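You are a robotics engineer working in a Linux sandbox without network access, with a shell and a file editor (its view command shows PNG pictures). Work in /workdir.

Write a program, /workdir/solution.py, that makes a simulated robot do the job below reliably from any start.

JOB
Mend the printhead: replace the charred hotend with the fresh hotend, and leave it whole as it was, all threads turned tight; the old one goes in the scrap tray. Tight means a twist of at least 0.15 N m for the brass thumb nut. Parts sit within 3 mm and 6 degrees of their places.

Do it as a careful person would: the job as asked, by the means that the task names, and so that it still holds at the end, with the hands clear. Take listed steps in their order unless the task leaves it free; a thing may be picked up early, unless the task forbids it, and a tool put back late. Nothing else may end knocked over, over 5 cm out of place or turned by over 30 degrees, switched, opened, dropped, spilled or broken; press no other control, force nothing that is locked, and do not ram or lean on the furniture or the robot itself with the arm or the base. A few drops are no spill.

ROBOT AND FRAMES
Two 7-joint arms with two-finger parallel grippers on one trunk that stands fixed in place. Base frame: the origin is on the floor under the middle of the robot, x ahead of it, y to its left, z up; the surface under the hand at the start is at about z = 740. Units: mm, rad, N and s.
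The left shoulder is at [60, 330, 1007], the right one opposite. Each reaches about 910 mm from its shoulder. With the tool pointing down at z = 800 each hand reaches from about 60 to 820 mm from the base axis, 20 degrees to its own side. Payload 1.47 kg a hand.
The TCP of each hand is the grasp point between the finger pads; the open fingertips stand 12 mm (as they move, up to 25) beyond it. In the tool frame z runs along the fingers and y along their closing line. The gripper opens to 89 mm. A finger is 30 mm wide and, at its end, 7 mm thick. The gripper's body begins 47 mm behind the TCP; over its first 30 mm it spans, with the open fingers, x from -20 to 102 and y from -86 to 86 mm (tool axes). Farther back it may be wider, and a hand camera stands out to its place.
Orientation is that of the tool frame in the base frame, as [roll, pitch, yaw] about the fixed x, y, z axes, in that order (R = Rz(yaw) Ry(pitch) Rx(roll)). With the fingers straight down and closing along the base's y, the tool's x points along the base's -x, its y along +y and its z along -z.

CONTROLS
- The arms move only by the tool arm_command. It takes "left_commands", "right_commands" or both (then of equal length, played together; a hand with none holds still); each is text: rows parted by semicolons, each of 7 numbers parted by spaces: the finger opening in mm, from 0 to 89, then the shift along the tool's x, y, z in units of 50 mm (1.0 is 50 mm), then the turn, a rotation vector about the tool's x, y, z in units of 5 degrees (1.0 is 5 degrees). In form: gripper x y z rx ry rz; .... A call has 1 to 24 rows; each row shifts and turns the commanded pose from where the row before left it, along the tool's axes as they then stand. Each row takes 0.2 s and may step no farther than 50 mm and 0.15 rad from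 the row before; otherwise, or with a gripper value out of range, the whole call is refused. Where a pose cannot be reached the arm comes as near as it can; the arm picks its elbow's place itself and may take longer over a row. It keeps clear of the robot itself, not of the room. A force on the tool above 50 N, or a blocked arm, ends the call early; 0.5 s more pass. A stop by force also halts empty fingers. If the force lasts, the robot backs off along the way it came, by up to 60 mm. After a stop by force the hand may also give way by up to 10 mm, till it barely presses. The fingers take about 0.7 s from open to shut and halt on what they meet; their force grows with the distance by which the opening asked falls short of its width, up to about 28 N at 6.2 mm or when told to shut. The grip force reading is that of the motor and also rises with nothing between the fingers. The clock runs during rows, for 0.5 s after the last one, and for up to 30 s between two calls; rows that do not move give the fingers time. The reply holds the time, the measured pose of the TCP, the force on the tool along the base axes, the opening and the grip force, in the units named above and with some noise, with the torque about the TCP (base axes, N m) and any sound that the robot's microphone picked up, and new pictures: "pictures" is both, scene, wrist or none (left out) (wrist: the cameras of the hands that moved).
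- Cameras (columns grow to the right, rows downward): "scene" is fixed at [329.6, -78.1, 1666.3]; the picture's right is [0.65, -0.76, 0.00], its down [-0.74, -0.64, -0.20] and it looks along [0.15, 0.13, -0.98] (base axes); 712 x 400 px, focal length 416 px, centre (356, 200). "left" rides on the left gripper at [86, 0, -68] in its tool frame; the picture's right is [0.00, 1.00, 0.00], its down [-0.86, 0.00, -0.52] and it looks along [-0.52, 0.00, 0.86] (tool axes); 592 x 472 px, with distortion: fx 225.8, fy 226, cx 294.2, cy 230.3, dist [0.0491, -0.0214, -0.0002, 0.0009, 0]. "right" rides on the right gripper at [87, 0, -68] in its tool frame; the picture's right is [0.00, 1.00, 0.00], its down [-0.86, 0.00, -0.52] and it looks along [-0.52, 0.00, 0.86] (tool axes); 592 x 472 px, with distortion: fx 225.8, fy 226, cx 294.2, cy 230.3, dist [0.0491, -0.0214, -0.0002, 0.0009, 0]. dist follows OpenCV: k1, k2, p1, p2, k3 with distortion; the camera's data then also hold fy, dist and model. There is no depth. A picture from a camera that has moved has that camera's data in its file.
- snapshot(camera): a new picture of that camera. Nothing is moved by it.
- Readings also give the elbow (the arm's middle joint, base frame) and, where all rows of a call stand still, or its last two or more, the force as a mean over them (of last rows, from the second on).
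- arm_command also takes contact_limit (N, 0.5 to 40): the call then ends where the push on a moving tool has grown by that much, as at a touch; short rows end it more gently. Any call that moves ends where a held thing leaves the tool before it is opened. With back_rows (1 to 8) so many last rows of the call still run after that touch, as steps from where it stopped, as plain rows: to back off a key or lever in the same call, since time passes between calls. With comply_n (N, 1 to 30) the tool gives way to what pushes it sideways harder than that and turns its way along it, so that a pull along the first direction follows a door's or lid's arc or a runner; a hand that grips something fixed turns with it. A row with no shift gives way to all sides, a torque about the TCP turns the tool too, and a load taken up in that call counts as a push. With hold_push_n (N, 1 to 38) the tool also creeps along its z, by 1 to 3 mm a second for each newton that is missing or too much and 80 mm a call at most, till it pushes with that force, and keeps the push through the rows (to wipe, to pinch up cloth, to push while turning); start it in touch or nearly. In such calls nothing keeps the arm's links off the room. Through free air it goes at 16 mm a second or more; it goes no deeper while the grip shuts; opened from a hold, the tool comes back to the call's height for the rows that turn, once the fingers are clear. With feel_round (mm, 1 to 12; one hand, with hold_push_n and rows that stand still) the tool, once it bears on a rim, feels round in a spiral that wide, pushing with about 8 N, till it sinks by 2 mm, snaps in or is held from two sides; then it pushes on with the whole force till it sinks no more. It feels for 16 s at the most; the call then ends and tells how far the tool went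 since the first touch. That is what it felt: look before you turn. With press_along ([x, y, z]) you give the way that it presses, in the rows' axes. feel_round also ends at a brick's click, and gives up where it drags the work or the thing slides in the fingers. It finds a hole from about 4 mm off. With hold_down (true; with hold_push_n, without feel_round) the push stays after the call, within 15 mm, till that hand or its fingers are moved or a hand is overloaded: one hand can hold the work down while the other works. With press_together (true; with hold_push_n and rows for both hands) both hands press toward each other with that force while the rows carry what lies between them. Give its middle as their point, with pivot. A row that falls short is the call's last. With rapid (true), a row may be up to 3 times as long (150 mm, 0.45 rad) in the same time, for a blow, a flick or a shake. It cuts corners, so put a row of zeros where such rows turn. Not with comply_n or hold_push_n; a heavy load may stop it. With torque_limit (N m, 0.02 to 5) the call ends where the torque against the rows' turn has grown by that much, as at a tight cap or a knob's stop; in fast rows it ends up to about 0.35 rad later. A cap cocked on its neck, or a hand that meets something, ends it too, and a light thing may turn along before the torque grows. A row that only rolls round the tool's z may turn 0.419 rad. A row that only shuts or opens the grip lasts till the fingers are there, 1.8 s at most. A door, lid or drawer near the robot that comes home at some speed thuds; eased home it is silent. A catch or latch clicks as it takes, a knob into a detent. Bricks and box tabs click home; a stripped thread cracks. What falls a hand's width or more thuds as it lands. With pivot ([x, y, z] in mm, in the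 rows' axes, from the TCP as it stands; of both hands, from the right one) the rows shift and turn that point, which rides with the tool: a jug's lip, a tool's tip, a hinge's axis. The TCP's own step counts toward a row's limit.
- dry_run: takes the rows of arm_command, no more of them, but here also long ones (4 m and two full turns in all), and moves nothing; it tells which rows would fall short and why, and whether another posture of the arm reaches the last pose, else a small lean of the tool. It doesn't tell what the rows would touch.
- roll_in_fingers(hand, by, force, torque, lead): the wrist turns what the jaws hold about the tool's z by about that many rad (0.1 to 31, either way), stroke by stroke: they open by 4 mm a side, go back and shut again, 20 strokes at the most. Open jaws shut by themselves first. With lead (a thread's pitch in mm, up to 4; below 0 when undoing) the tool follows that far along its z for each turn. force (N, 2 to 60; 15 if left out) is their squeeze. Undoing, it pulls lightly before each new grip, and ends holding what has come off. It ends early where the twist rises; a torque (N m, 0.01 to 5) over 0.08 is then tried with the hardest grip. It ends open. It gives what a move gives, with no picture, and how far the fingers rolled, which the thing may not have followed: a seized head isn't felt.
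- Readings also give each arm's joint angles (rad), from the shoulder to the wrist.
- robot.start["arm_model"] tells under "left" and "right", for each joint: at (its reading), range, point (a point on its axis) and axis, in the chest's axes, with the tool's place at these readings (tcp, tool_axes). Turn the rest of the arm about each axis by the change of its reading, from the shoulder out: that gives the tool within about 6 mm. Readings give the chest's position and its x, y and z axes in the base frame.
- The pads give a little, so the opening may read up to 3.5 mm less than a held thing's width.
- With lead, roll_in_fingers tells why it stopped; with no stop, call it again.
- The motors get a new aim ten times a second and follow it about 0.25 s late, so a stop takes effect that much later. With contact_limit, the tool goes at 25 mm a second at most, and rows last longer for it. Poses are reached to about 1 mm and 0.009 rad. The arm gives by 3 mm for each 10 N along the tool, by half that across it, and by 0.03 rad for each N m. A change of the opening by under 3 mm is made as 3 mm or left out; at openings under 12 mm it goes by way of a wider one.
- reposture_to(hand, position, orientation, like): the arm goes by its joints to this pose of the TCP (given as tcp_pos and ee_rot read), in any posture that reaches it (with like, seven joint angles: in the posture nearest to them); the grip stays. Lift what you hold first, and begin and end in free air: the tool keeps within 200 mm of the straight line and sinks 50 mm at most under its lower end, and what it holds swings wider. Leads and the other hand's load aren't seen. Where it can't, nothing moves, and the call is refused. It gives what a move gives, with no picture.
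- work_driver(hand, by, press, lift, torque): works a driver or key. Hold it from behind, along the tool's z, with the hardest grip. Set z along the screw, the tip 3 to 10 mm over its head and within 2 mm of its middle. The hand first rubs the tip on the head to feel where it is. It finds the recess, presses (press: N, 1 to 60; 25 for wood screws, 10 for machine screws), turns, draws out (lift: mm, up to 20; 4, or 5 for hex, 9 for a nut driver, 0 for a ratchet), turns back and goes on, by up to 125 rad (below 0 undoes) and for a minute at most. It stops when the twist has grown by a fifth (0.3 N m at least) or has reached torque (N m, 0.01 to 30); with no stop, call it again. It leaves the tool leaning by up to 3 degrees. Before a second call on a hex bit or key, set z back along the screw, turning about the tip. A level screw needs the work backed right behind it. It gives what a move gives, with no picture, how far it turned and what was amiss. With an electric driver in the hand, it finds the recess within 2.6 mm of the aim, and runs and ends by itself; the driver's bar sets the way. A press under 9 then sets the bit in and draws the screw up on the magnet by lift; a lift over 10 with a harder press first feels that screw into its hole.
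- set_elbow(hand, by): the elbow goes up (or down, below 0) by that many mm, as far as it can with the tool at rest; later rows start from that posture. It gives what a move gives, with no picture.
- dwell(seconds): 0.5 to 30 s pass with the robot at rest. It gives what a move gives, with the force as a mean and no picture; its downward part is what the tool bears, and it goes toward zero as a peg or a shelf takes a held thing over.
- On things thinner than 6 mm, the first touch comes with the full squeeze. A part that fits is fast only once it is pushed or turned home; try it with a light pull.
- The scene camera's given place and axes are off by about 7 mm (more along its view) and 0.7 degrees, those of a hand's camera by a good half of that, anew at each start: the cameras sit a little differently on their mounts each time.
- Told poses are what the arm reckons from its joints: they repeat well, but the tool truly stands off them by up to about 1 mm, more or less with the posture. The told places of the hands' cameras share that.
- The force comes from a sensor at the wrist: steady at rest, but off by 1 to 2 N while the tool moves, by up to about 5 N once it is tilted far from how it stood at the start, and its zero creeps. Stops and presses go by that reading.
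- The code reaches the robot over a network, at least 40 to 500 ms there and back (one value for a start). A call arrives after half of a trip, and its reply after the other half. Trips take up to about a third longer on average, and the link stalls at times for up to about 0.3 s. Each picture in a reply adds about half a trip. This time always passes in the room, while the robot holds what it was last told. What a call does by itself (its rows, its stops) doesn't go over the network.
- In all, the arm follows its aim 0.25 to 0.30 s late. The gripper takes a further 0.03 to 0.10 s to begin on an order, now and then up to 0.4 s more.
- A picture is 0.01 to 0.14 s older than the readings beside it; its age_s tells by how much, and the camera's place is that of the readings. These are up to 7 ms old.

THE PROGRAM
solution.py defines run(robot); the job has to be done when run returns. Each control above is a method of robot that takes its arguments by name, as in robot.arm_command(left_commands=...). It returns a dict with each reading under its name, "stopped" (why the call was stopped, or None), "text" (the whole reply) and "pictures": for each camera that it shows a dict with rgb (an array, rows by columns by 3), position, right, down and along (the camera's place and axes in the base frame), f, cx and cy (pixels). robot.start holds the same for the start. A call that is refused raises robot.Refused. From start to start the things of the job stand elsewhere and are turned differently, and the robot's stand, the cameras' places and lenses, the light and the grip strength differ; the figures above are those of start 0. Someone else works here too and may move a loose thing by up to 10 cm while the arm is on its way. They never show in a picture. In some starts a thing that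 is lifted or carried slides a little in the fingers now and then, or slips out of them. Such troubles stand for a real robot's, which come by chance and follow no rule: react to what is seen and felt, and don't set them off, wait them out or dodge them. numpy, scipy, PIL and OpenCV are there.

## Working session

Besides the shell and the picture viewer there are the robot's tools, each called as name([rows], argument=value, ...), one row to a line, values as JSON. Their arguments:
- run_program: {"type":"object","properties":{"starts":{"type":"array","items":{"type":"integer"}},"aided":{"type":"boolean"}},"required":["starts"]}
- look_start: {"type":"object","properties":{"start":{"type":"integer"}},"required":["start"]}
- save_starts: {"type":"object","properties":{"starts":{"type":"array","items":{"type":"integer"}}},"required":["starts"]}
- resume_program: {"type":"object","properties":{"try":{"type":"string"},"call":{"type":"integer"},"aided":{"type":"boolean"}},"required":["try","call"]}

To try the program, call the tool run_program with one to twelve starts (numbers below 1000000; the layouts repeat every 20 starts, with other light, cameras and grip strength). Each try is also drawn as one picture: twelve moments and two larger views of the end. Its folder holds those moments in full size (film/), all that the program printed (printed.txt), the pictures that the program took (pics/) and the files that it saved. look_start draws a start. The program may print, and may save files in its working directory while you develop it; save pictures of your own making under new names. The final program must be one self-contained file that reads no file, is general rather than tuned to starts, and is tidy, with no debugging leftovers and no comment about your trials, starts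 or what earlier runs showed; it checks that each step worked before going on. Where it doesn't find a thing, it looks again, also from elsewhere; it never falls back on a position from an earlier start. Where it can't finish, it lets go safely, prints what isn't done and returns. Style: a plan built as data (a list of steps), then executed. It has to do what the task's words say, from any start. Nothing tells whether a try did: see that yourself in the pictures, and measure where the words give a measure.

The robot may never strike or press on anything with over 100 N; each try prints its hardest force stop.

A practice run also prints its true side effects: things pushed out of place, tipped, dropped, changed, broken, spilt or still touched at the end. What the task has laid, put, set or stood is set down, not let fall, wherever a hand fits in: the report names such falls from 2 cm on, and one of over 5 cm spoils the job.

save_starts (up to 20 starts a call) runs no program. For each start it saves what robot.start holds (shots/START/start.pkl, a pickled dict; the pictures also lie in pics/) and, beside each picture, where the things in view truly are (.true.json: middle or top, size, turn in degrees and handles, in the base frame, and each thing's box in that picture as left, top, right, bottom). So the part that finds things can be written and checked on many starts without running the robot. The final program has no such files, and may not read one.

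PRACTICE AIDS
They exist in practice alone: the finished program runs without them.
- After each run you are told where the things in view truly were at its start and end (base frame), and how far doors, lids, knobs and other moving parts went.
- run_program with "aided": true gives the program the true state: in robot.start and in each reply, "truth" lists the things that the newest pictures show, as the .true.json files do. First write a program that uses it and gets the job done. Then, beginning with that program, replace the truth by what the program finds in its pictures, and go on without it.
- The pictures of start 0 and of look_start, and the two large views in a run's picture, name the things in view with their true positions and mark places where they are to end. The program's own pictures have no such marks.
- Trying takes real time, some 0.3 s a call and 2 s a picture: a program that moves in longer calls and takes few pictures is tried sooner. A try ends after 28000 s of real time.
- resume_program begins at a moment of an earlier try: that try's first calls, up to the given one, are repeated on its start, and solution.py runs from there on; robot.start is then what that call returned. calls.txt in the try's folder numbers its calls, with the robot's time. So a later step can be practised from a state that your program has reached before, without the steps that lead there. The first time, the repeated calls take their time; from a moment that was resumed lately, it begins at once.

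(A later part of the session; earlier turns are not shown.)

View /tmp/m0.png

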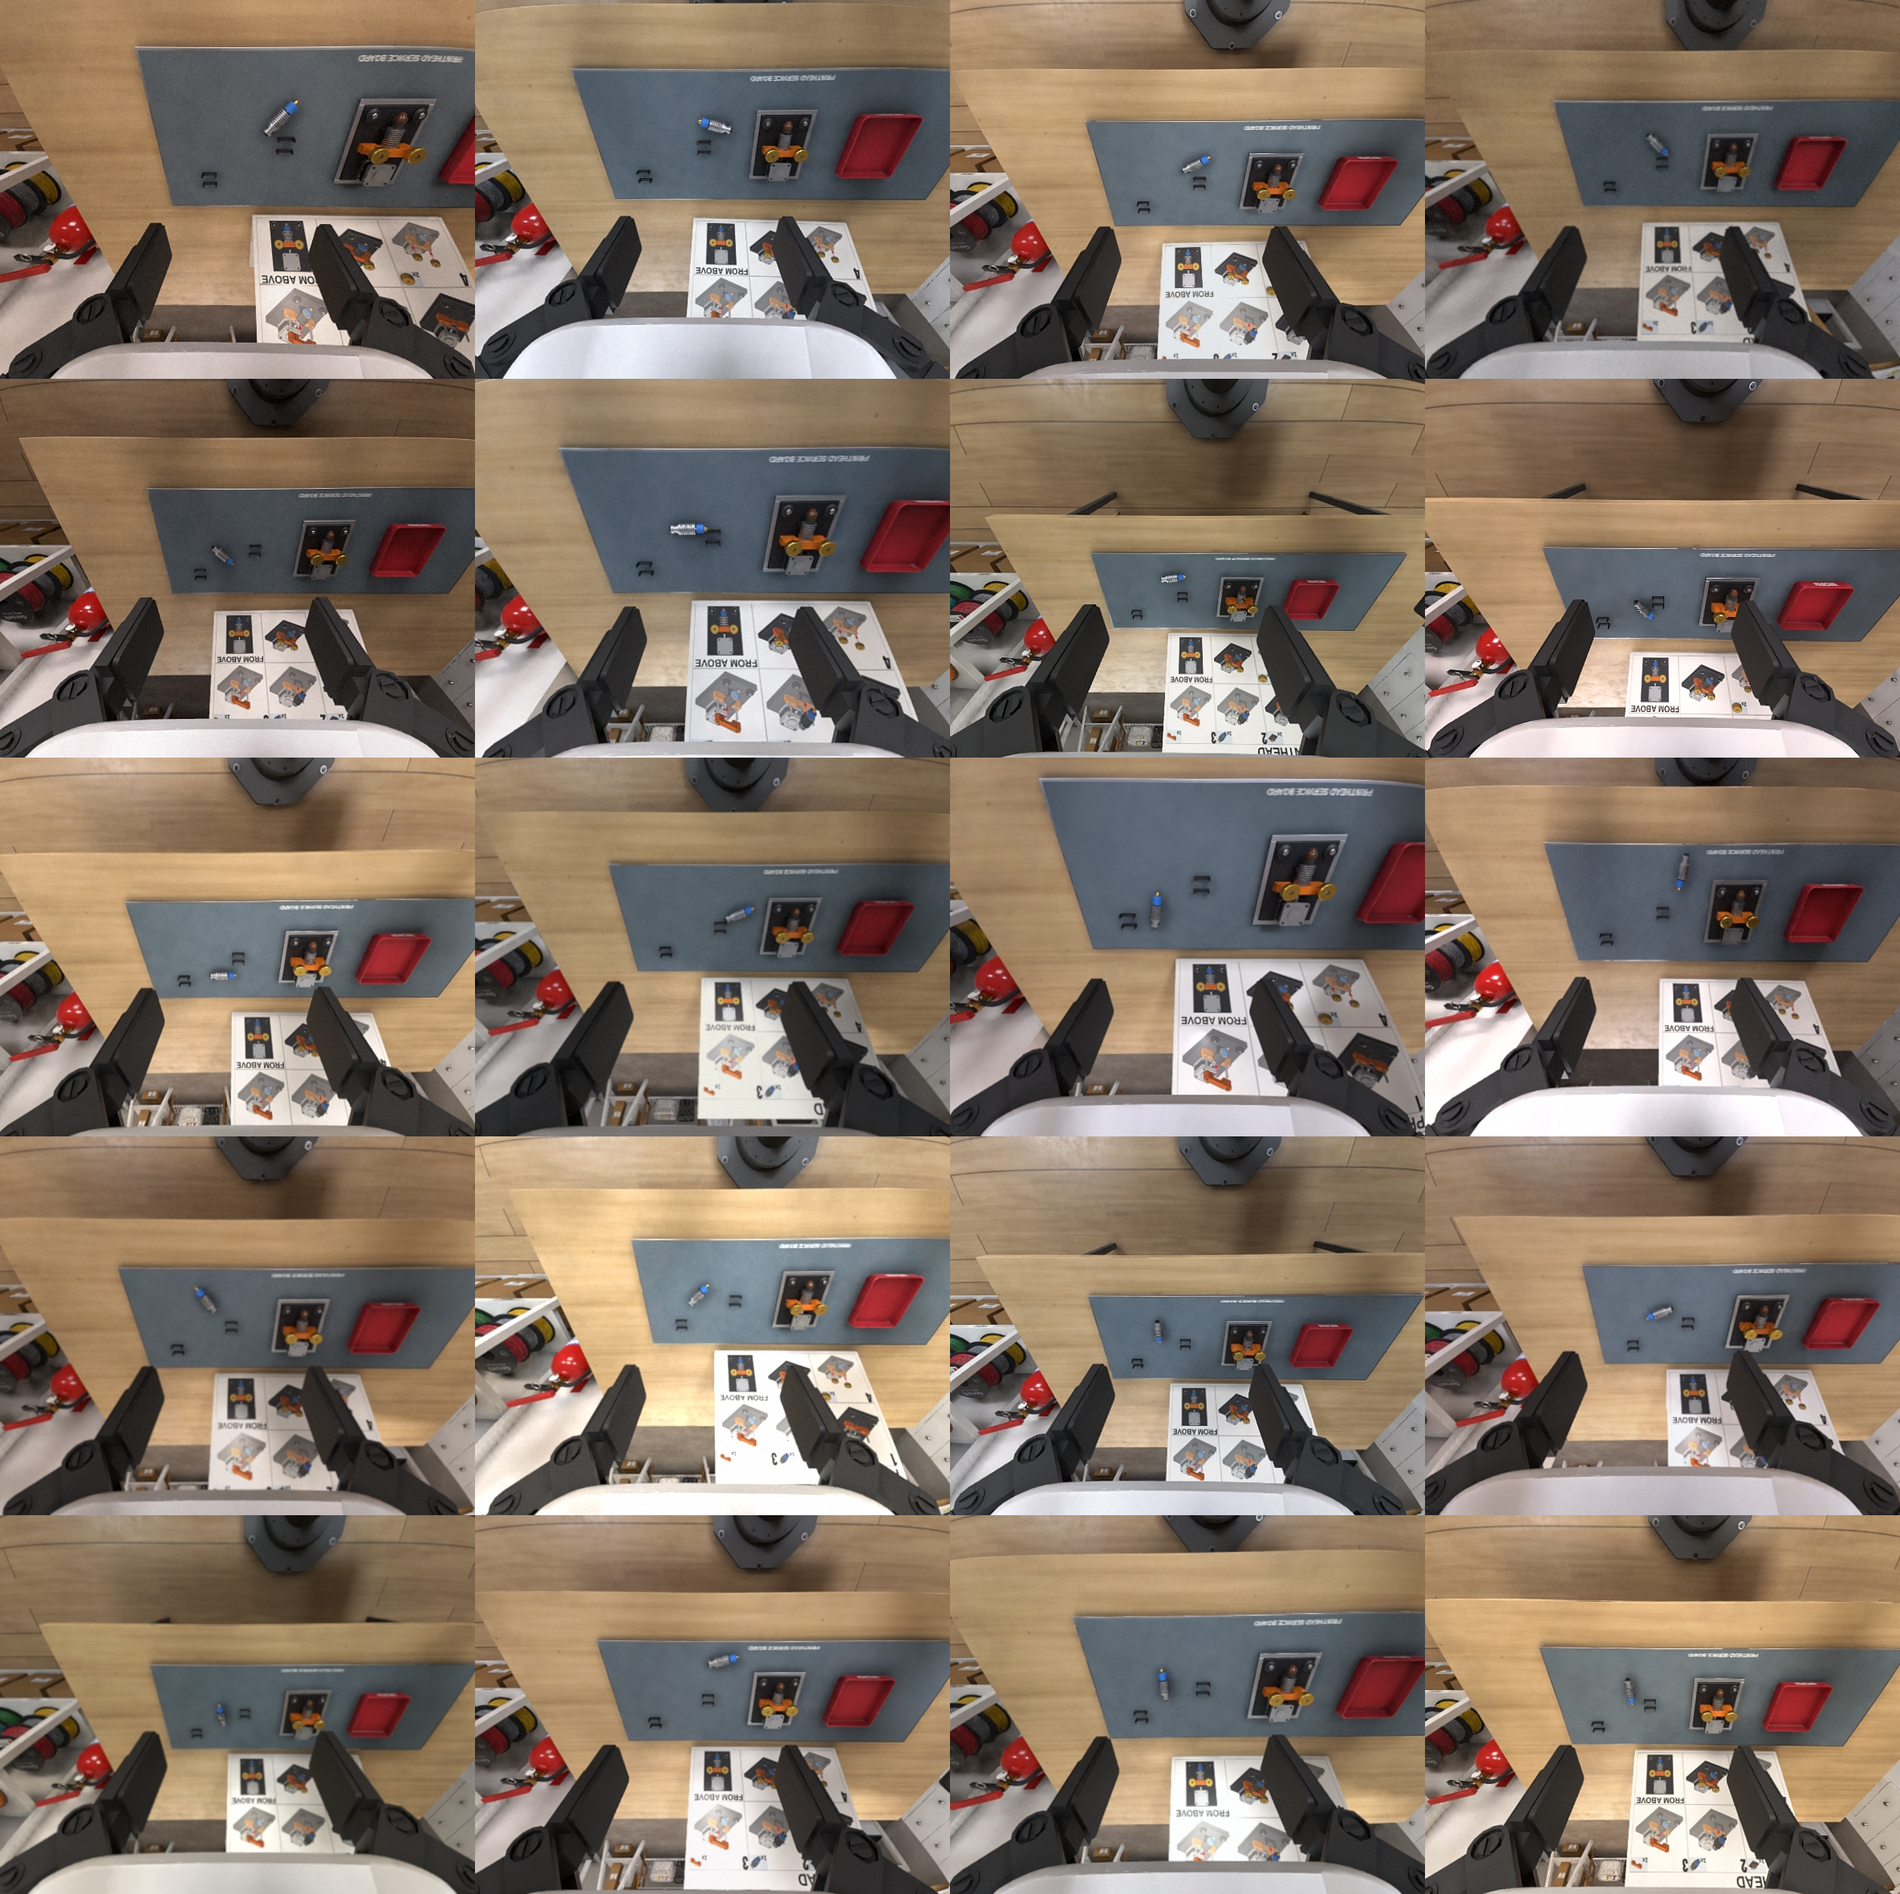

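```bash
mkdir -p /workdir/dev; cd /workdir; cat > dev/lib.py <<'EOF'
import numpy as np, pickle
from scipy.spatial.transform import Rotation as Rot

def down(yaw_deg=0.0, pitch_deg=0.0):
    """tool pointing down; yaw about base z; pitch about tool y"""
    return Rot.from_euler('z', yaw_deg, degrees=True).as_matrix() @ np.diag([-1., 1, -1]) @ Rot.from_euler('y', pitch_deg, degrees=True).as_matrix()

class Arm:
    def __init__(s, robot, hand):
        s.r, s.h = robot, hand
        s.take(robot.start)
        s.grip = min(89., s.last[hand + '_opening'])
        s.n = 0
    def take(s, rep):
        s.last = rep
        s.p = np.array(rep[s.h + '_tcp_pos'], float)
        s.R = Rot.from_euler('xyz', rep[s.h + '_ee_rot']).as_matrix()
        s.f = np.array(rep[s.h + '_contact_force'], float)
        s.o = rep[s.h + '_opening']
        return rep
    def rows(s, p, R, step=45., turn=0.14, grip=None):
        p = np.array(p, float)
        rv = Rot.from_matrix(s.R.T @ R).as_rotvec()
        n = int(max(1, np.ceil(np.linalg.norm(p - s.p) / step), np.ceil(np.linalg.norm(rv) / turn)))
        out = []
        Rk = s.R
        for k in range(n):
            d = Rk.T @ (p - s.p) / n / 50
            out.append('%.2f %.5f %.5f %.5f %.5f %.5f %.5f' % (s.grip, *d, *np.degrees(rv / n) / 5))
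            Rk = Rk @ Rot.from_rotvec(rv / n).as_matrix()
        return out
    def cmd(s, rows, **kw):
        return s.take(s.r.arm_command(**{s.h + '_commands': '; '.join(rows)}, **kw))
    def go(s, p, R=None, grip=None, step=45., verbose=True, **kw):
        R = s.R if R is None else R
        if grip is not None: s.grip = grip
        rows = s.rows(p, R, step)
        for i in range(0, len(rows), 24):
            rep = s.cmd(rows[i:i + 24], **kw)
            if rep['stopped']: break
        if verbose: print('go', np.round(p, 1), '->', s.p, 'rot err', np.round(np.degrees(Rot.from_matrix(R @ s.R.T).as_rotvec()), 2), 'F', s.f, 'o', s.o, rep['stopped'], 't', rep['t'])
        return rep
    def jaw(s, g):
        s.grip = g
        rep = s.cmd(['%.2f 0 0 0 0 0 0' % g])
        print('jaw', g, '->', s.o, rep[s.h + '_gripper_force'], s.p, s.f)
        return rep
    def snap(s, name, cam=None):
        rep = s.r.snapshot(camera=cam or s.h)
        pickle.dump(rep, open('%s.pkl' % name, 'wb'))
        return rep
def truth(rep, name):
    t = rep['truth']
    t = t['things'] if isinstance(t, dict) and 'things' in t else t
    return [x for x in t if x['name'] == name]
EOF
cat dev/lib.py > solution.py; cat >> solution.py <<'EOF'
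def run(robot):
    print(robot.start['truth'])
    print([m for m in dir(robot) if not m.startswith('_')])
    a = Arm(robot, 'right'); l = Arm(robot, 'left')
    c = np.array([540., 20, 0])
    l.go([400, 400, 1050], down())
    a.go(c + [0, 0, 900], down()); print(a.last['text']); print(a.snap('a0')['text'])
    a.go(c + [0, 0, 840], down()); a.snap('a1')
    a.go(c + [60, 0, 860], down(0, 0)); a.snap('a2')
    a.go(c + [0, 0, 900], down(60)); 
    a.go(c + [0, 0, 840], down(90)); a.snap('a3')
    a.go(c + [0, 0, 900], down(0))
    a.go(c + [0, 0, 840], down(0,-25)); a.snap('a4')
    a.go(c + [40, 0, 930], down(0,-25)); a.snap('a5')
    a.go([492, -155, 930], down(0))
    a.go([510, -155, 800], down(0)); a.snap('a6')
    a.go([492, -155, 930], down(0))
    a.go([640, -70, 950], down(0,-25)); a.snap('a7')
    a.go([640, 110, 950], down(0,-25)); a.snap('a8')
EOF
```

```text
(no output)
```

run_program(starts=[0], aided=true)

```text
start 0: the program ran to its end; ended at 26 s after 23 calls; force stops 0; side effects: none; picture: runs/002_start0/film.png
truly, at the start (base frame, mm): fresh hotend middle [492.0, -155.0, 760.0], turned -132.0 degrees; hotend clamp middle [540.0, 20.0, 783.0], turned -90.0 degrees; brass thumb nut middle [540.0, 47.0, 797.0], turned -90.0 degrees; brass thumb nut middle [540.0, -7.0, 797.0], turned -90.0 degrees; charred hotend middle [516.0, 20.0, 776.0], turned -90.0 degrees; scrap top [540.0, 210.0, 753.0], turned -90.0 degrees; scrap tray middle [540.0, 210.0, 761.0], turned -90.0 degrees; printhead carriage middle [540.0, 20.0, 776.0], turned -90.0 degrees; printhead service board middle [540.0, 20.0, 752.0], turned -90.0 degrees; printhead leaflet middle [805.0, 20.0, 873.0], turned -90.0 degrees
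truly, at the end (base frame, mm): fresh hotend middle [492.0, -234.0, 760.0], turned 42.0 degrees; hotend clamp middle [540.0, 20.0, 783.0], turned -90.0 degrees; brass thumb nut middle [540.0, 47.0, 797.0], turned -90.0 degrees; brass thumb nut middle [540.0, -7.0, 797.0], turned -90.0 degrees; charred hotend middle [516.0, 20.0, 776.0], turned -90.0 degrees; scrap top [540.0, 210.0, 753.0], turned -90.0 degrees; printhead leaflet middle [805.0, 20.0, 873.0], turned -90.0 degrees; printhead carriage middle [540.0, 20.0, 776.0], turned -90.0 degrees; scrap tray middle [540.0, 210.0, 761.0], turned -90.0 degrees; printhead service board middle [540.0, 20.0, 752.0], turned -90.0 degrees
tilt': 0, 'foot_top_z': [740.0, 764.0]}, {'name': 'printhead leaflet', 'centre': [805.0, 20.0, 873.0], 'size': [420.0, 193.0, 265.0], 'yaw': -90.0, 'tilt': 0, 'foot_top_z': [740.0, 1005.0]}]
['Refused', 'start']
go [ 400  400 1050] -> [ 400.1  400.2 1050. ] rot err [0.09 0.23 0.09] F [-0.2 -0.3  0.1] o 88.9 None t 1.4
go [540.  20. 900.] -> [539.9  19.8 899.6] rot err [ 0.32 -0.11 -0.09] F [0.  0.1 0. ] o 88.9 None t 3.3
t: 3.3
left_tcp_pos: [400.2, 400.1, 1050.1]
left_ee_rot: [3.14, 0.002, 3.14]
left_contact_force: [0.1, -0.1, 0.2]
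left_ft_torque: [0.01, 0.01, 0.0]
left_opening: 88.9
left_gripper_force: 0.0
left_joint angles: [1.119, -0.897, -0.871, 2.182, -0.644, 1.625, -2.704]
left_elbow: [5.1, 535.0, 1216.0]
right_tcp_pos: [539.9, 19.8, 899.6]
right_ee_rot: [-3.136, -0.002, -3.14]
right_contact_force: [0.0, 0.1, 0.0]
right_ft_torque: [-0.04, 0.0, 0.0]
right_opening: 88.9
right_gripper_force: 0.1
right_joint angles: [-0.129, 0.747, 1.042, 1.559, -0.674, 1.236, -2.114]
right_elbow: [283.0, -313.0, 1204.1]
right joints allow a turn about the tool's z of: [5.585, -1.047]
chest position: [0.0, -0.1, 1006.9]
chest axes: [[1.0, 0.0001, 0.0], [-0.0001, 1.0, 0.0], [0.0, 0.0, 1.0]]
taken
go [540.  20. 840.] -> [540.1  20.9 840.4] rot err [-0.49  0.12  0.32] F [0.2 0.  0.2] o 88.9 None t 4.9
go [600.  20. 860.] -> [600.1  19.6 859.6] rot err [ 0.21  0.   -0.21] F [ 0.2 -0.1  0. ] o 88.9 None t 6.5
go [540.  20. 900.] -> [540.4  20.8 900.6] rot err [-0.05  0.14 -0.02] F [-0.1  0.1 -0.2] o 88.9 None t 9.2
go [540.  20. 840.] -> [540.5  20.1 882.3] rot err [-0.12 -0.   20.92] F [ 0.4  0.3 -0.2] o 88.9 None t 10.5
go [540.  20. 900.] -> [539.9  20.4 900.2] rot err [ 0.21 -0.06 -0.32] F [ 0.  -0.2 -0.4] o 88.9 None t 13.2
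go [540.  20. 840.] -> [540.4  19.1 839.9] rot err [-0.08 -0.02 -0.07] F [-0.2  0.1  0.1] o 88.9 None t 14.7
go [580.  20. 930.] -> [579.6  20.3 929.6] rot err [-0.14 -0.19  0.26] F [0.  0.7 0.2] o 88.9 None t 16.3
go [ 492 -155  930] -> [ 492.2 -154.2  930.5] rot err [-0.32  0.52 -0.09] F [-0.2  0.3 -0.3] o 88.9 None t 18.3
go [ 510 -155  800] -> [ 509.6 -157.   799.8] rot err [ 0.61 -0.52 -0.09] F [0.3 0.2 0.1] o 88.9 None t 19.6
go [ 492 -155  930] -> [ 491.3 -155.2  930.2] rot err [-0.03  0.29 -0.03] F [ 0.1  0.2 -0.5] o 88.9 None t 21.2
go [640 -70 950] -> [640.1 -70.  949.9] rot err [ 0.29 -0.31  0.23] F [ 0.2 -0.4  0.1] o 88.9 None t 22.9
go [640 110 950] -> [640.9 108.5 951. ] rot err [-0.19  0.1   0.  ] F [-0.1  0.3 -0.2] o 88.9 None t 25.6
```

```bash
cd /workdir; ls -R runs/002_start0; cat runs/002_start0/calls.txt; python3 -c "
import pickle, numpy as np, cv2
from PIL import Image
ims=[pickle.load(open(f'runs/002_start0/a{i}.pkl','rb'))['pictures']['right']['rgb'] for i in range(9)]
rows=[np.hstack([ims[r*3+c] for c in range(3)]) for r in range(3)]
Image.fromarray(np.vstack(rows)).save(f'/tmp/m0.png')
"
```

```text
runs/002_start0:
a0.pkl
a1.pkl
a2.pkl
a3.pkl
a4.pkl
a5.pkl
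a6.pkl
a7.pkl
a8.pkl
calls.txt
film
film.png
pics
printed.txt
solution.py

runs/002_start0/film:
00_0s.png
01_0s.png
02_5s.png
03_5s.png
04_10s.png
05_10s.png
06_16s.png
07_16s.png
08_23s.png
09_23s.png
10_26s.png
11_26s.png

runs/002_start0/pics:
000_left.json
000_left.png
000_right.json
000_right.png
000_scene.json
000_scene.png
003_right.json
003_right.png
005_right.json
005_right.png
008_right.json
008_right.png
012_right.json
012_right.png
015_right.json
015_right.png
018_right.json
018_right.png
021_right.json
021_right.png
025_right.json
025_right.png
027_right.json
027_right.png
1 1.4 s arm_command
2 3.3 s arm_command
3 3.5 s snapshot
4 4.9 s arm_command
5 5.1 s snapshot
6 6.5 s arm_command
7 6.7 s snapshot
8 9.2 s arm_command
9 10.5 s arm_command
10 10.7 s snapshot
11 13.2 s arm_command
12 14.7 s arm_command
13 14.9 s snapshot
14 16.3 s arm_command
15 16.5 s snapshot
16 18.3 s arm_command
17 19.6 s arm_command
18 19.8 s snapshot
19 21.2 s arm_command
20 22.9 s arm_command
21 23.1 s snapshot
22 25.6 s arm_command
23 25.8 s snapshot
```

View /tmp/m0.png

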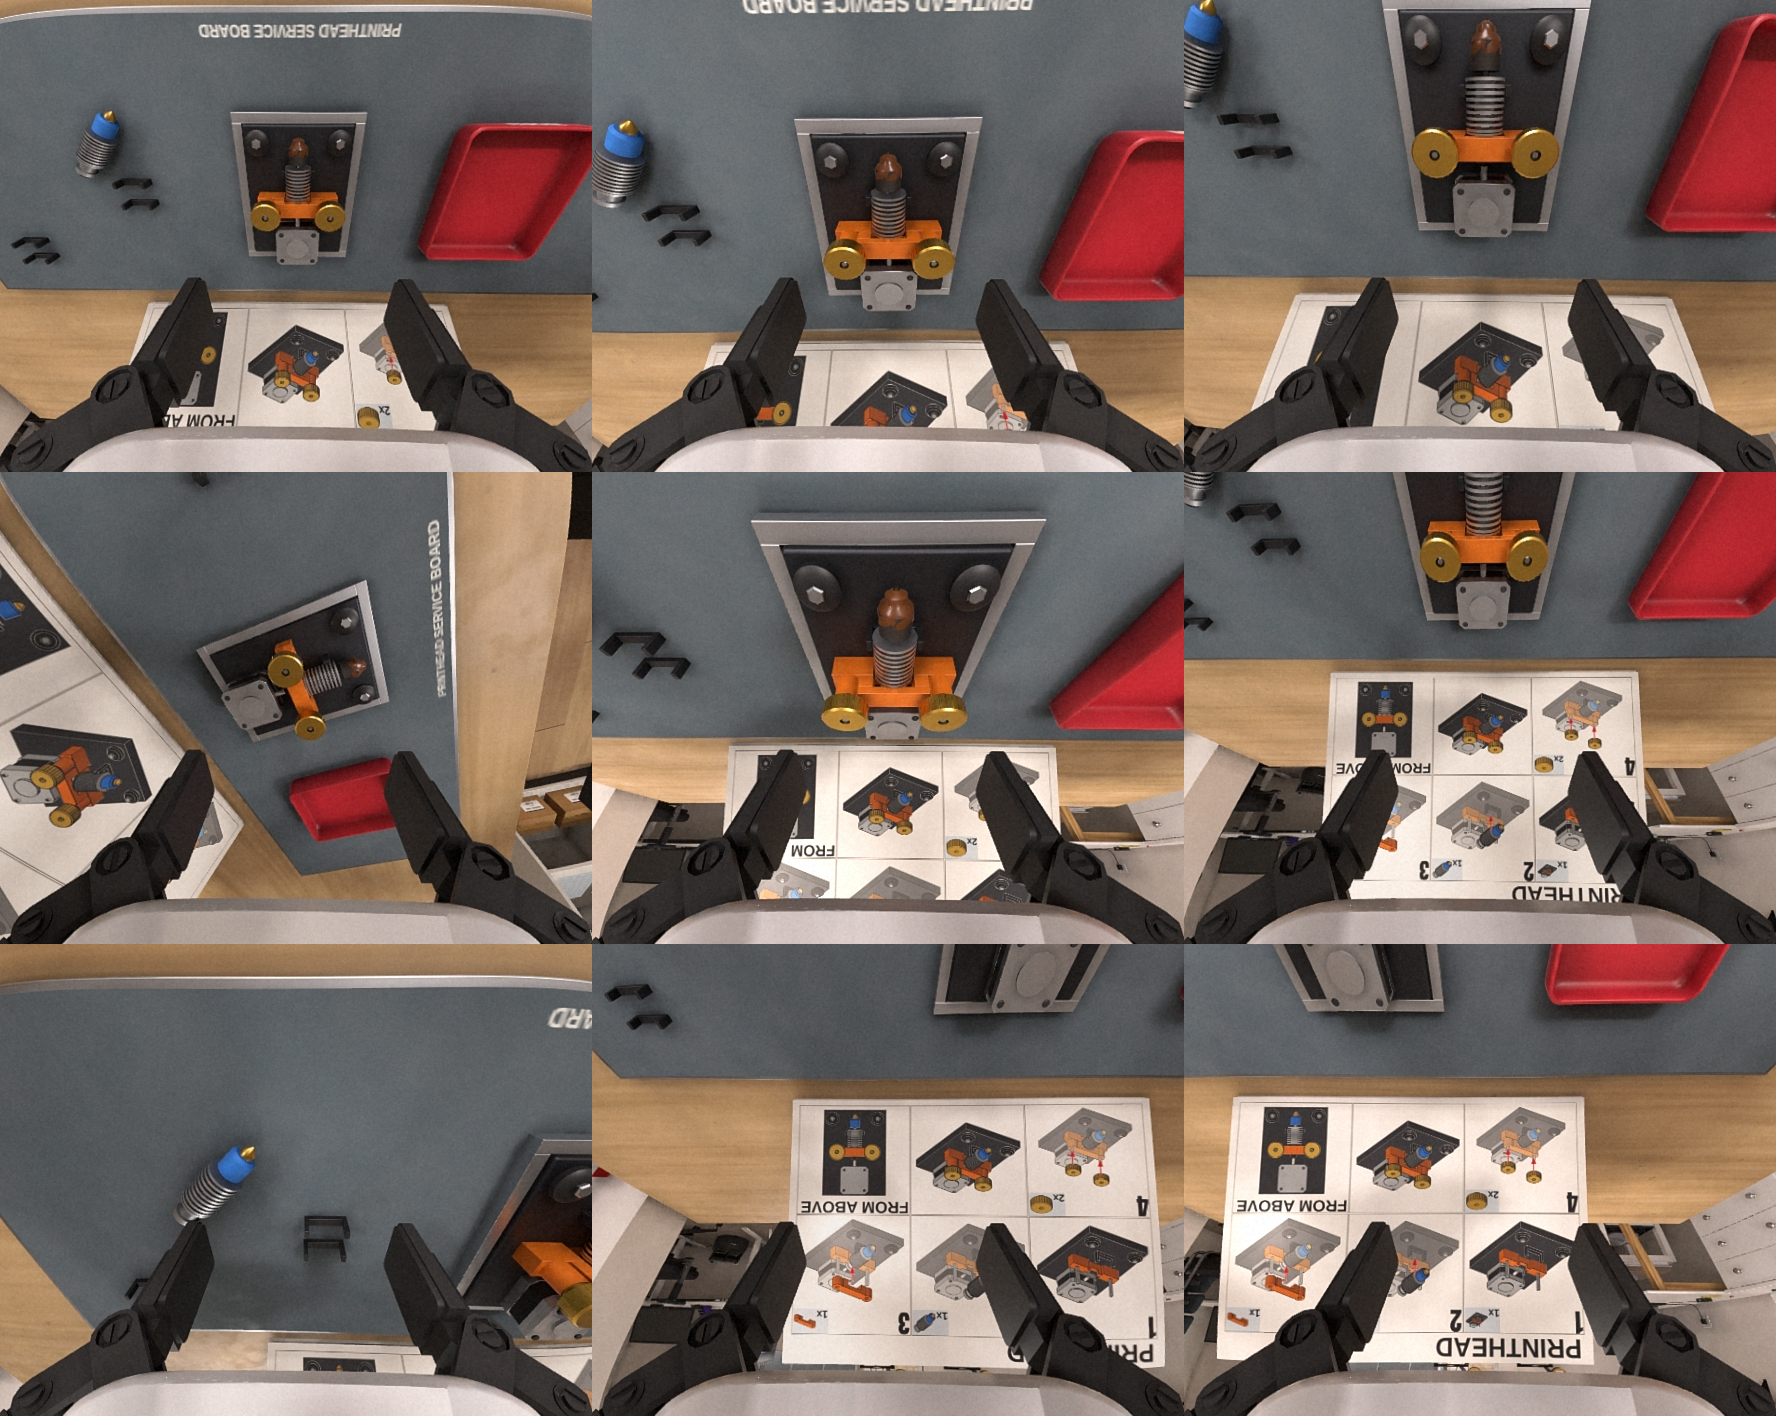

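```bash
cd /workdir; python3 -c "
import pickle, numpy as np, cv2
from PIL import Image
ims=[pickle.load(open(f'runs/002_start0/a{i}.pkl','rb'))['pictures']['right']['rgb'] for i in range(9)]
def z(im,x0,y0,w,h,k): return cv2.resize(im[y0:y0+h,x0:x0+w],None,fx=k,fy=k,interpolation=cv2.INTER_CUBIC)
A=np.hstack([z(ims[2],200,0,200,250,4),z(ims[4],205,50,200,250,4)])
Image.fromarray(A).save('/tmp/m0.png')
Image.fromarray(z(ims[8],30,150,390,260,4)[::-1,::-1]).save('/tmp/m1.png')
"
```

```text
(no output)
```

View /tmp/m0.png

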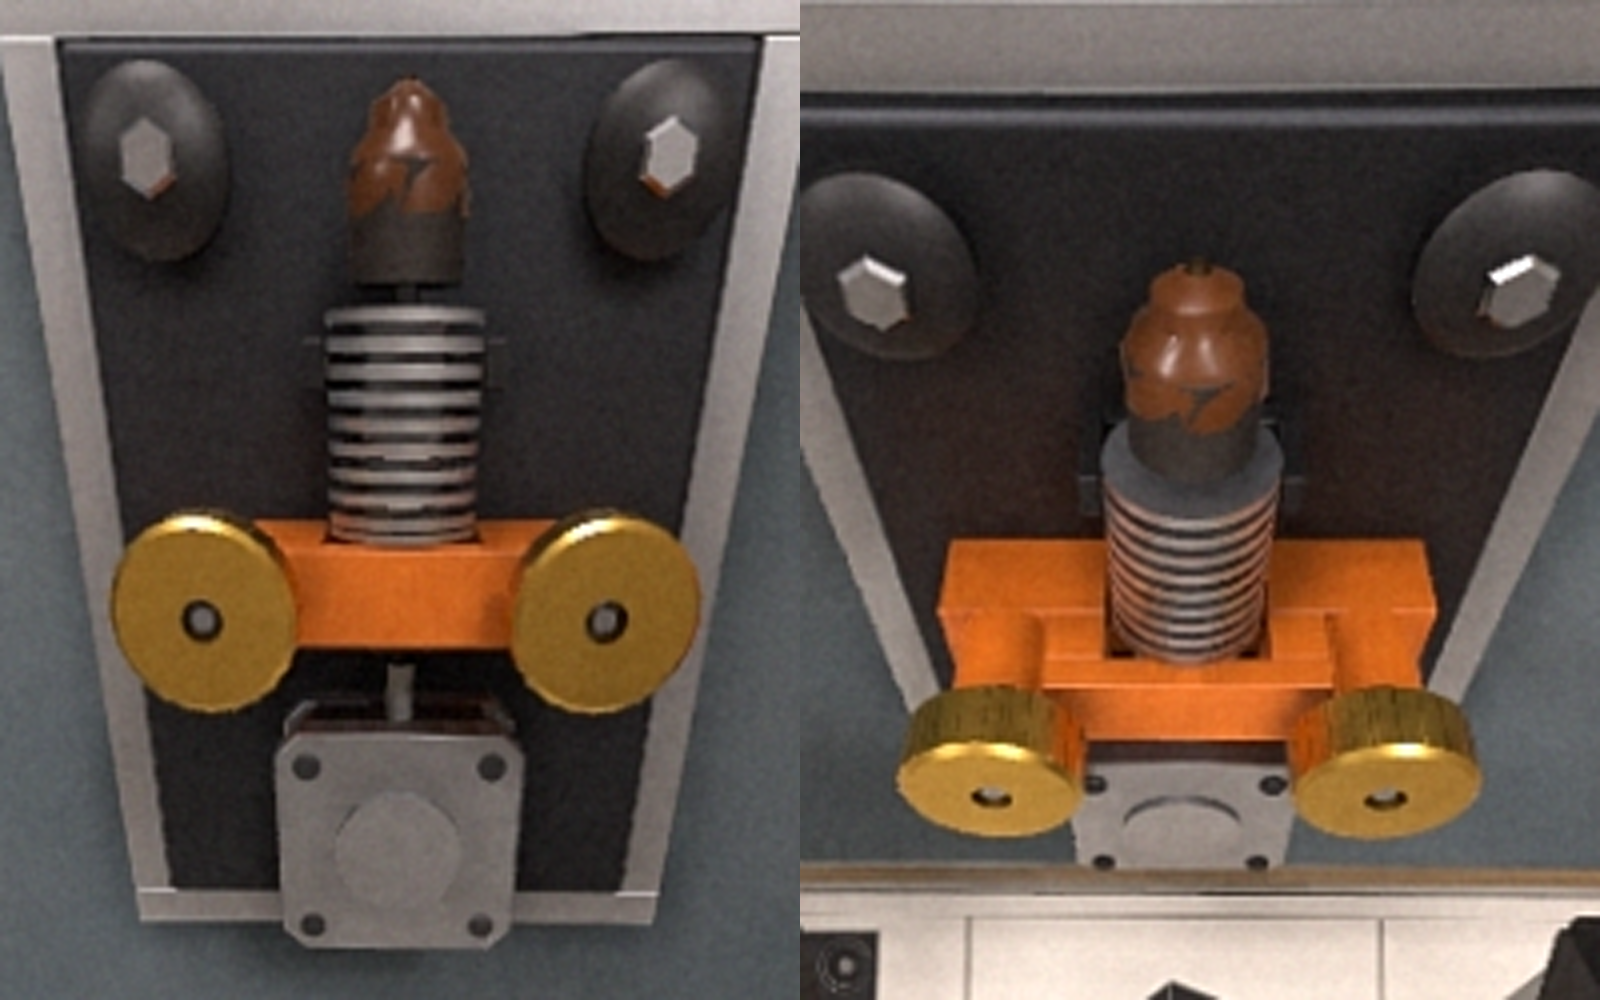

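View /tmp/m1.png

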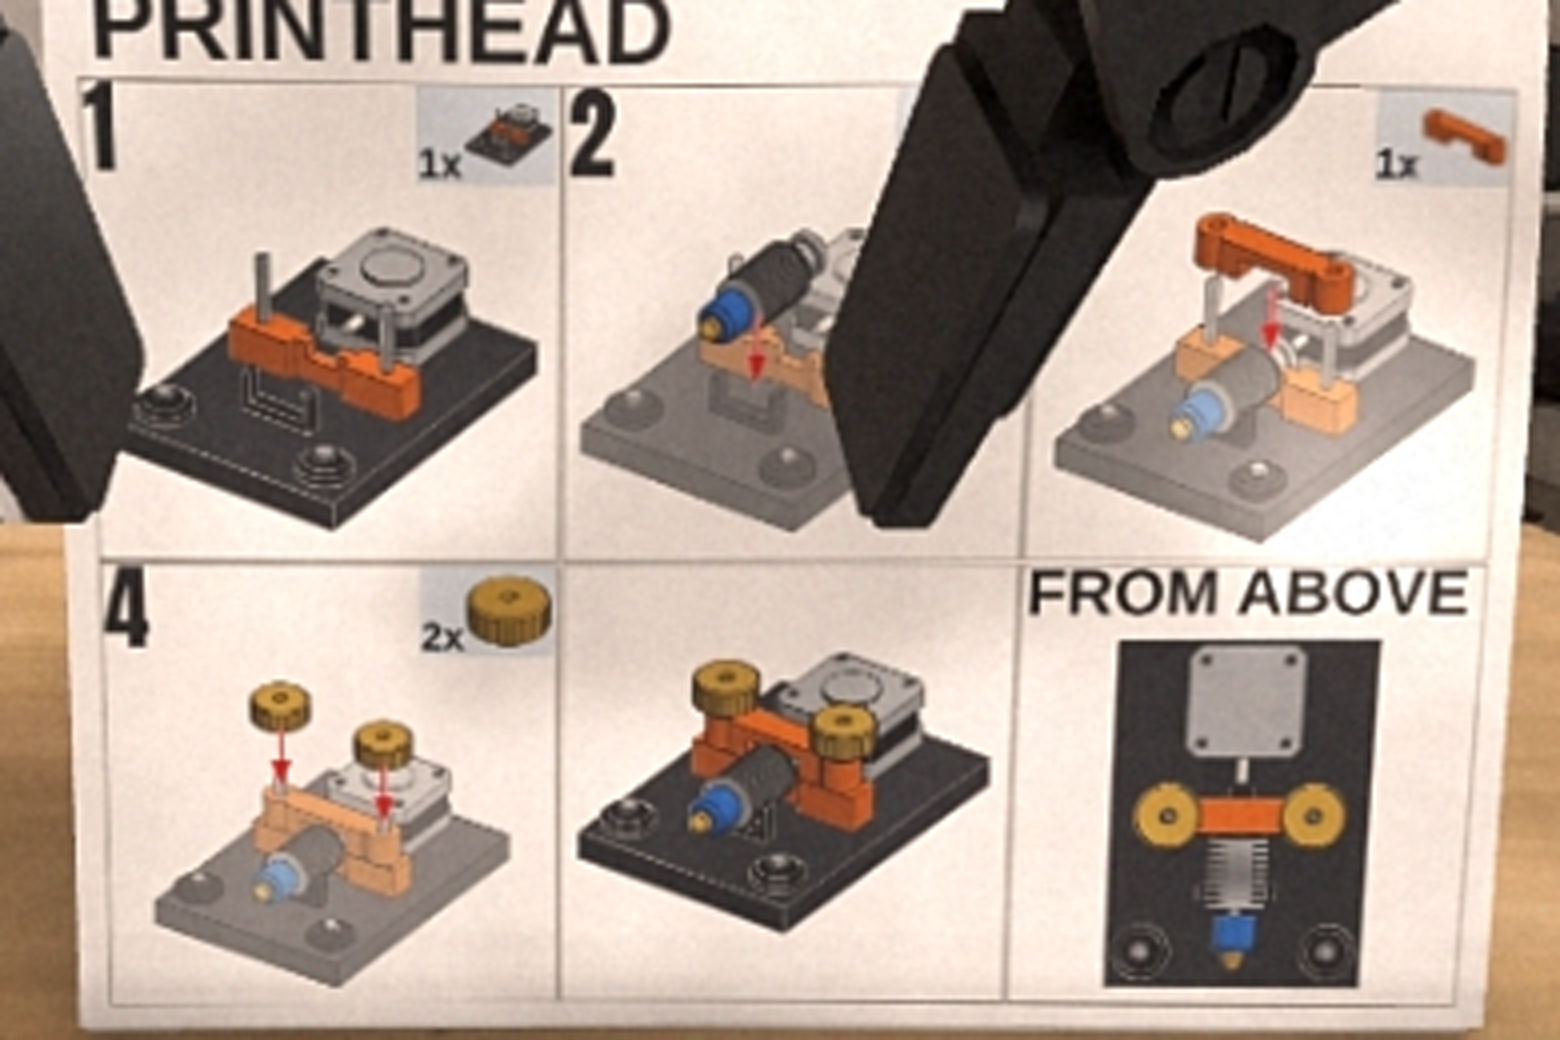

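```bash
cd /workdir; cat dev/lib.py > solution.py; cat >> solution.py <<'EOF'
def run(robot):
    a = Arm(robot, 'right'); l = Arm(robot, 'left')
    c = np.array([540., 20, 0])
    l.go([400, 400, 1050], down())
    q = np.array([450., -80, 0])
    a.go(q + [0, 0, 850], down())
    for g in [89, 60, 40, 33, 25, 15, 0]:
        a.go(q + [0, 0, 785], down()); a.jaw(g); a.go(q + [0, 0, 780], down())
        a.snap('f%d' % g)
        rep = a.go(q + [0, 0, 750], down(), step=2, contact_limit=3)
        print(g, rep['text'][:200].replace('\n', ' | '))
        rep = a.take(robot.dwell(seconds=0.5)); print('   dwell', a.p, a.f)
    a.go(q + [0, 0, 870], down())
    a.jaw(40)
    a.go(c + [0, -27, 870], down())
    a.go(c + [0, -27, 840], down())
    a.go(c + [0, -27, 818], down(), step=5, contact_limit=5)
    a.go(c + [0, -27, 818], down())
    a.snap('b0'); 
    a.jaw(20)
    a.snap('b1')
    rep = a.take(robot.roll_in_fingers(hand='right', by=-31, force=30, lead=-1.0))
    print(rep['text']); print({k: v for k, v in rep.items() if k not in ('text', 'pictures', 'truth')})
    rep = a.snap('b2'); print(truth(rep, 'brass thumb nut'))
EOF
```

```text
(no output)
```

run_program(starts=[0], aided=true)

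```text
start 0: the program ran to its end; ended at 127 s after 55 calls; force stops 0; side effects: none; picture: runs/003_start0/film.png
truly, at the start (base frame, mm): fresh hotend middle [492.0, -155.0, 760.0], turned -132.0 degrees; hotend clamp middle [540.0, 20.0, 783.0], turned -90.0 degrees; brass thumb nut middle [540.0, 47.0, 797.0], turned -90.0 degrees; brass thumb nut middle [540.0, -7.0, 797.0], turned -90.0 degrees; charred hotend middle [516.0, 20.0, 776.0], turned -90.0 degrees; scrap top [540.0, 210.0, 753.0], turned -90.0 degrees; scrap tray middle [540.0, 210.0, 761.0], turned -90.0 degrees; printhead carriage middle [540.0, 20.0, 776.0], turned -90.0 degrees; printhead service board middle [540.0, 20.0, 752.0], turned -90.0 degrees; printhead leaflet middle [805.0, 20.0, 873.0], turned -90.0 degrees
truly, at the end (base frame, mm): fresh hotend middle [492.0, -155.0, 760.0], turned -132.0 degrees; hotend clamp middle [540.0, 20.0, 783.0], turned -90.0 degrees; brass thumb nut middle [540.0, 47.0, 797.0], turned -90.0 degrees; brass thumb nut middle [540.0, -7.0, 799.0], turned -65.0 degrees; charred hotend middle [516.0, 20.0, 776.0], turned -90.0 degrees; scrap top [540.0, 210.0, 753.0], turned -90.0 degrees; printhead carriage middle [540.0, 20.0, 776.0], turned -90.0 degrees; printhead service board middle [540.0, 20.0, 752.0], turned -90.0 degrees; scrap tray middle [540.0, 210.0, 761.0], turned -90.0 degrees; printhead leaflet middle [805.0, 20.0, 873.0], turned -90.0 degrees
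0.2  0.3 -0.1]
go [540.  -7. 870.] -> [539.9  -7.5 871.5] rot err [-0.09 -0.   -0.21] F [0.  0.1 0.1] o 40.0 None t 53.2
go [540.  -7. 840.] -> [539.8  -6.5 838.8] rot err [-0.02 -0.   -0.21] F [ 0.2  0.3 -0.1] o 40.0 None t 54.9
go [540.  -7. 818.] -> [540.   -7.4 817.4] rot err [-0.09  0.    0.26] F [ 0.1  0.2 -0.1] o 40.0 None t 56.6
go [540.  -7. 818.] -> [540.  -7. 819.] rot err [-0.09 -0.   -0.32] F [ 0.1  0.1 -0.1] o 40.0 None t 57.5
jaw 20 -> 24.7 16.6 [540.   -7.  818.9] [-0.3 -0.4  0.3]
t: 127.0
left_tcp_pos: [400.3, 400.1, 1050.1]
left_ee_rot: [3.141, 0.002, 3.14]
left_contact_force: [0.1, -0.1, -0.1]
left_mean force: [0.04, -0.13, -0.12]
left_ft_torque: [0.01, 0.02, 0.0]
left_opening: 88.9
left_gripper_force: 0.0
left_joint angles: [1.117, -0.897, -0.871, 2.182, -0.642, 1.625, -2.704]
left_elbow: [4.9, 534.0, 1216.0]
right_tcp_pos: [539.3, -7.2, 821.5]
right_ee_rot: [3.141, 0.005, -2.426]
right_contact_force: [0.2, 0.0, 0.0]
right_mean force: [0.19, 0.01, -0.02]
right_ft_torque: [-0.01, 0.03, 0.0]
right_opening: 37.7
right_gripper_force: 0.1
right_joint angles: [-0.119, 0.73, 0.869, 1.733, -0.654, 0.99, -2.859]
right_elbow: [284.1, -316.1, 1203.1]
chest position: [0.0, -0.1, 1006.9]
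chest axes: [[1.0, 0.0, 0.0], [0.0, 1.0, 0.0], [0.0, 0.0, 1.0]]
fingers rolled: -13.282
strokes: 6
{'stopped': None, 't': 127.0, 'left_tcp_pos': [400.3, 400.1, 1050.1], 'left_ee_rot': [3.141, 0.002, 3.14], 'left_contact_force': [0.1, -0.1, -0.1], 'left_mean force': [0.04, -0.13, -0.12], 'left_ft_torque': [0.01, 0.02, 0.0], 'left_opening': 88.9, 'left_gripper_force': 0.0, 'left_joint angles': [1.117, -0.897, -0.871, 2.182, -0.642, 1.625, -2.704], 'left_elbow': [4.9, 534.0, 1216.0], 'right_tcp_pos': [539.3, -7.2, 821.5], 'right_ee_rot': [3.141, 0.005, -2.426], 'right_contact_force': [0.2, 0.0, 0.0], 'right_mean force': [0.19, 0.01, -0.02], 'right_ft_torque': [-0.01, 0.03, 0.0], 'right_opening': 37.7, 'right_gripper_force': 0.1, 'right_joint angles': [-0.119, 0.73, 0.869, 1.733, -0.654, 0.99, -2.859], 'right_elbow': [284.1, -316.1, 1203.1], 'chest position': [0.0, -0.1, 1006.9], 'chest axes': [[1.0, 0.0, 0.0], [0.0, 1.0, 0.0], [0.0, 0.0, 1.0]], 'fingers rolled': -13.282, 'strokes': 6}
[{'name': 'brass thumb nut', 'centre': [540.0, 47.0, 797.0], 'size': [25.0, 25.0, 14.0], 'yaw': -90.0, 'tilt': 0, 'foot_top_z': [790.0, 804.0]}, {'name': 'brass thumb nut', 'centre': [540.0, -7.0, 799.0], 'size': [25.0, 25.0, 14.0], 'yaw': -65.0, 'tilt': 0, 'foot_top_z': [792.0, 806.0]}]
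```

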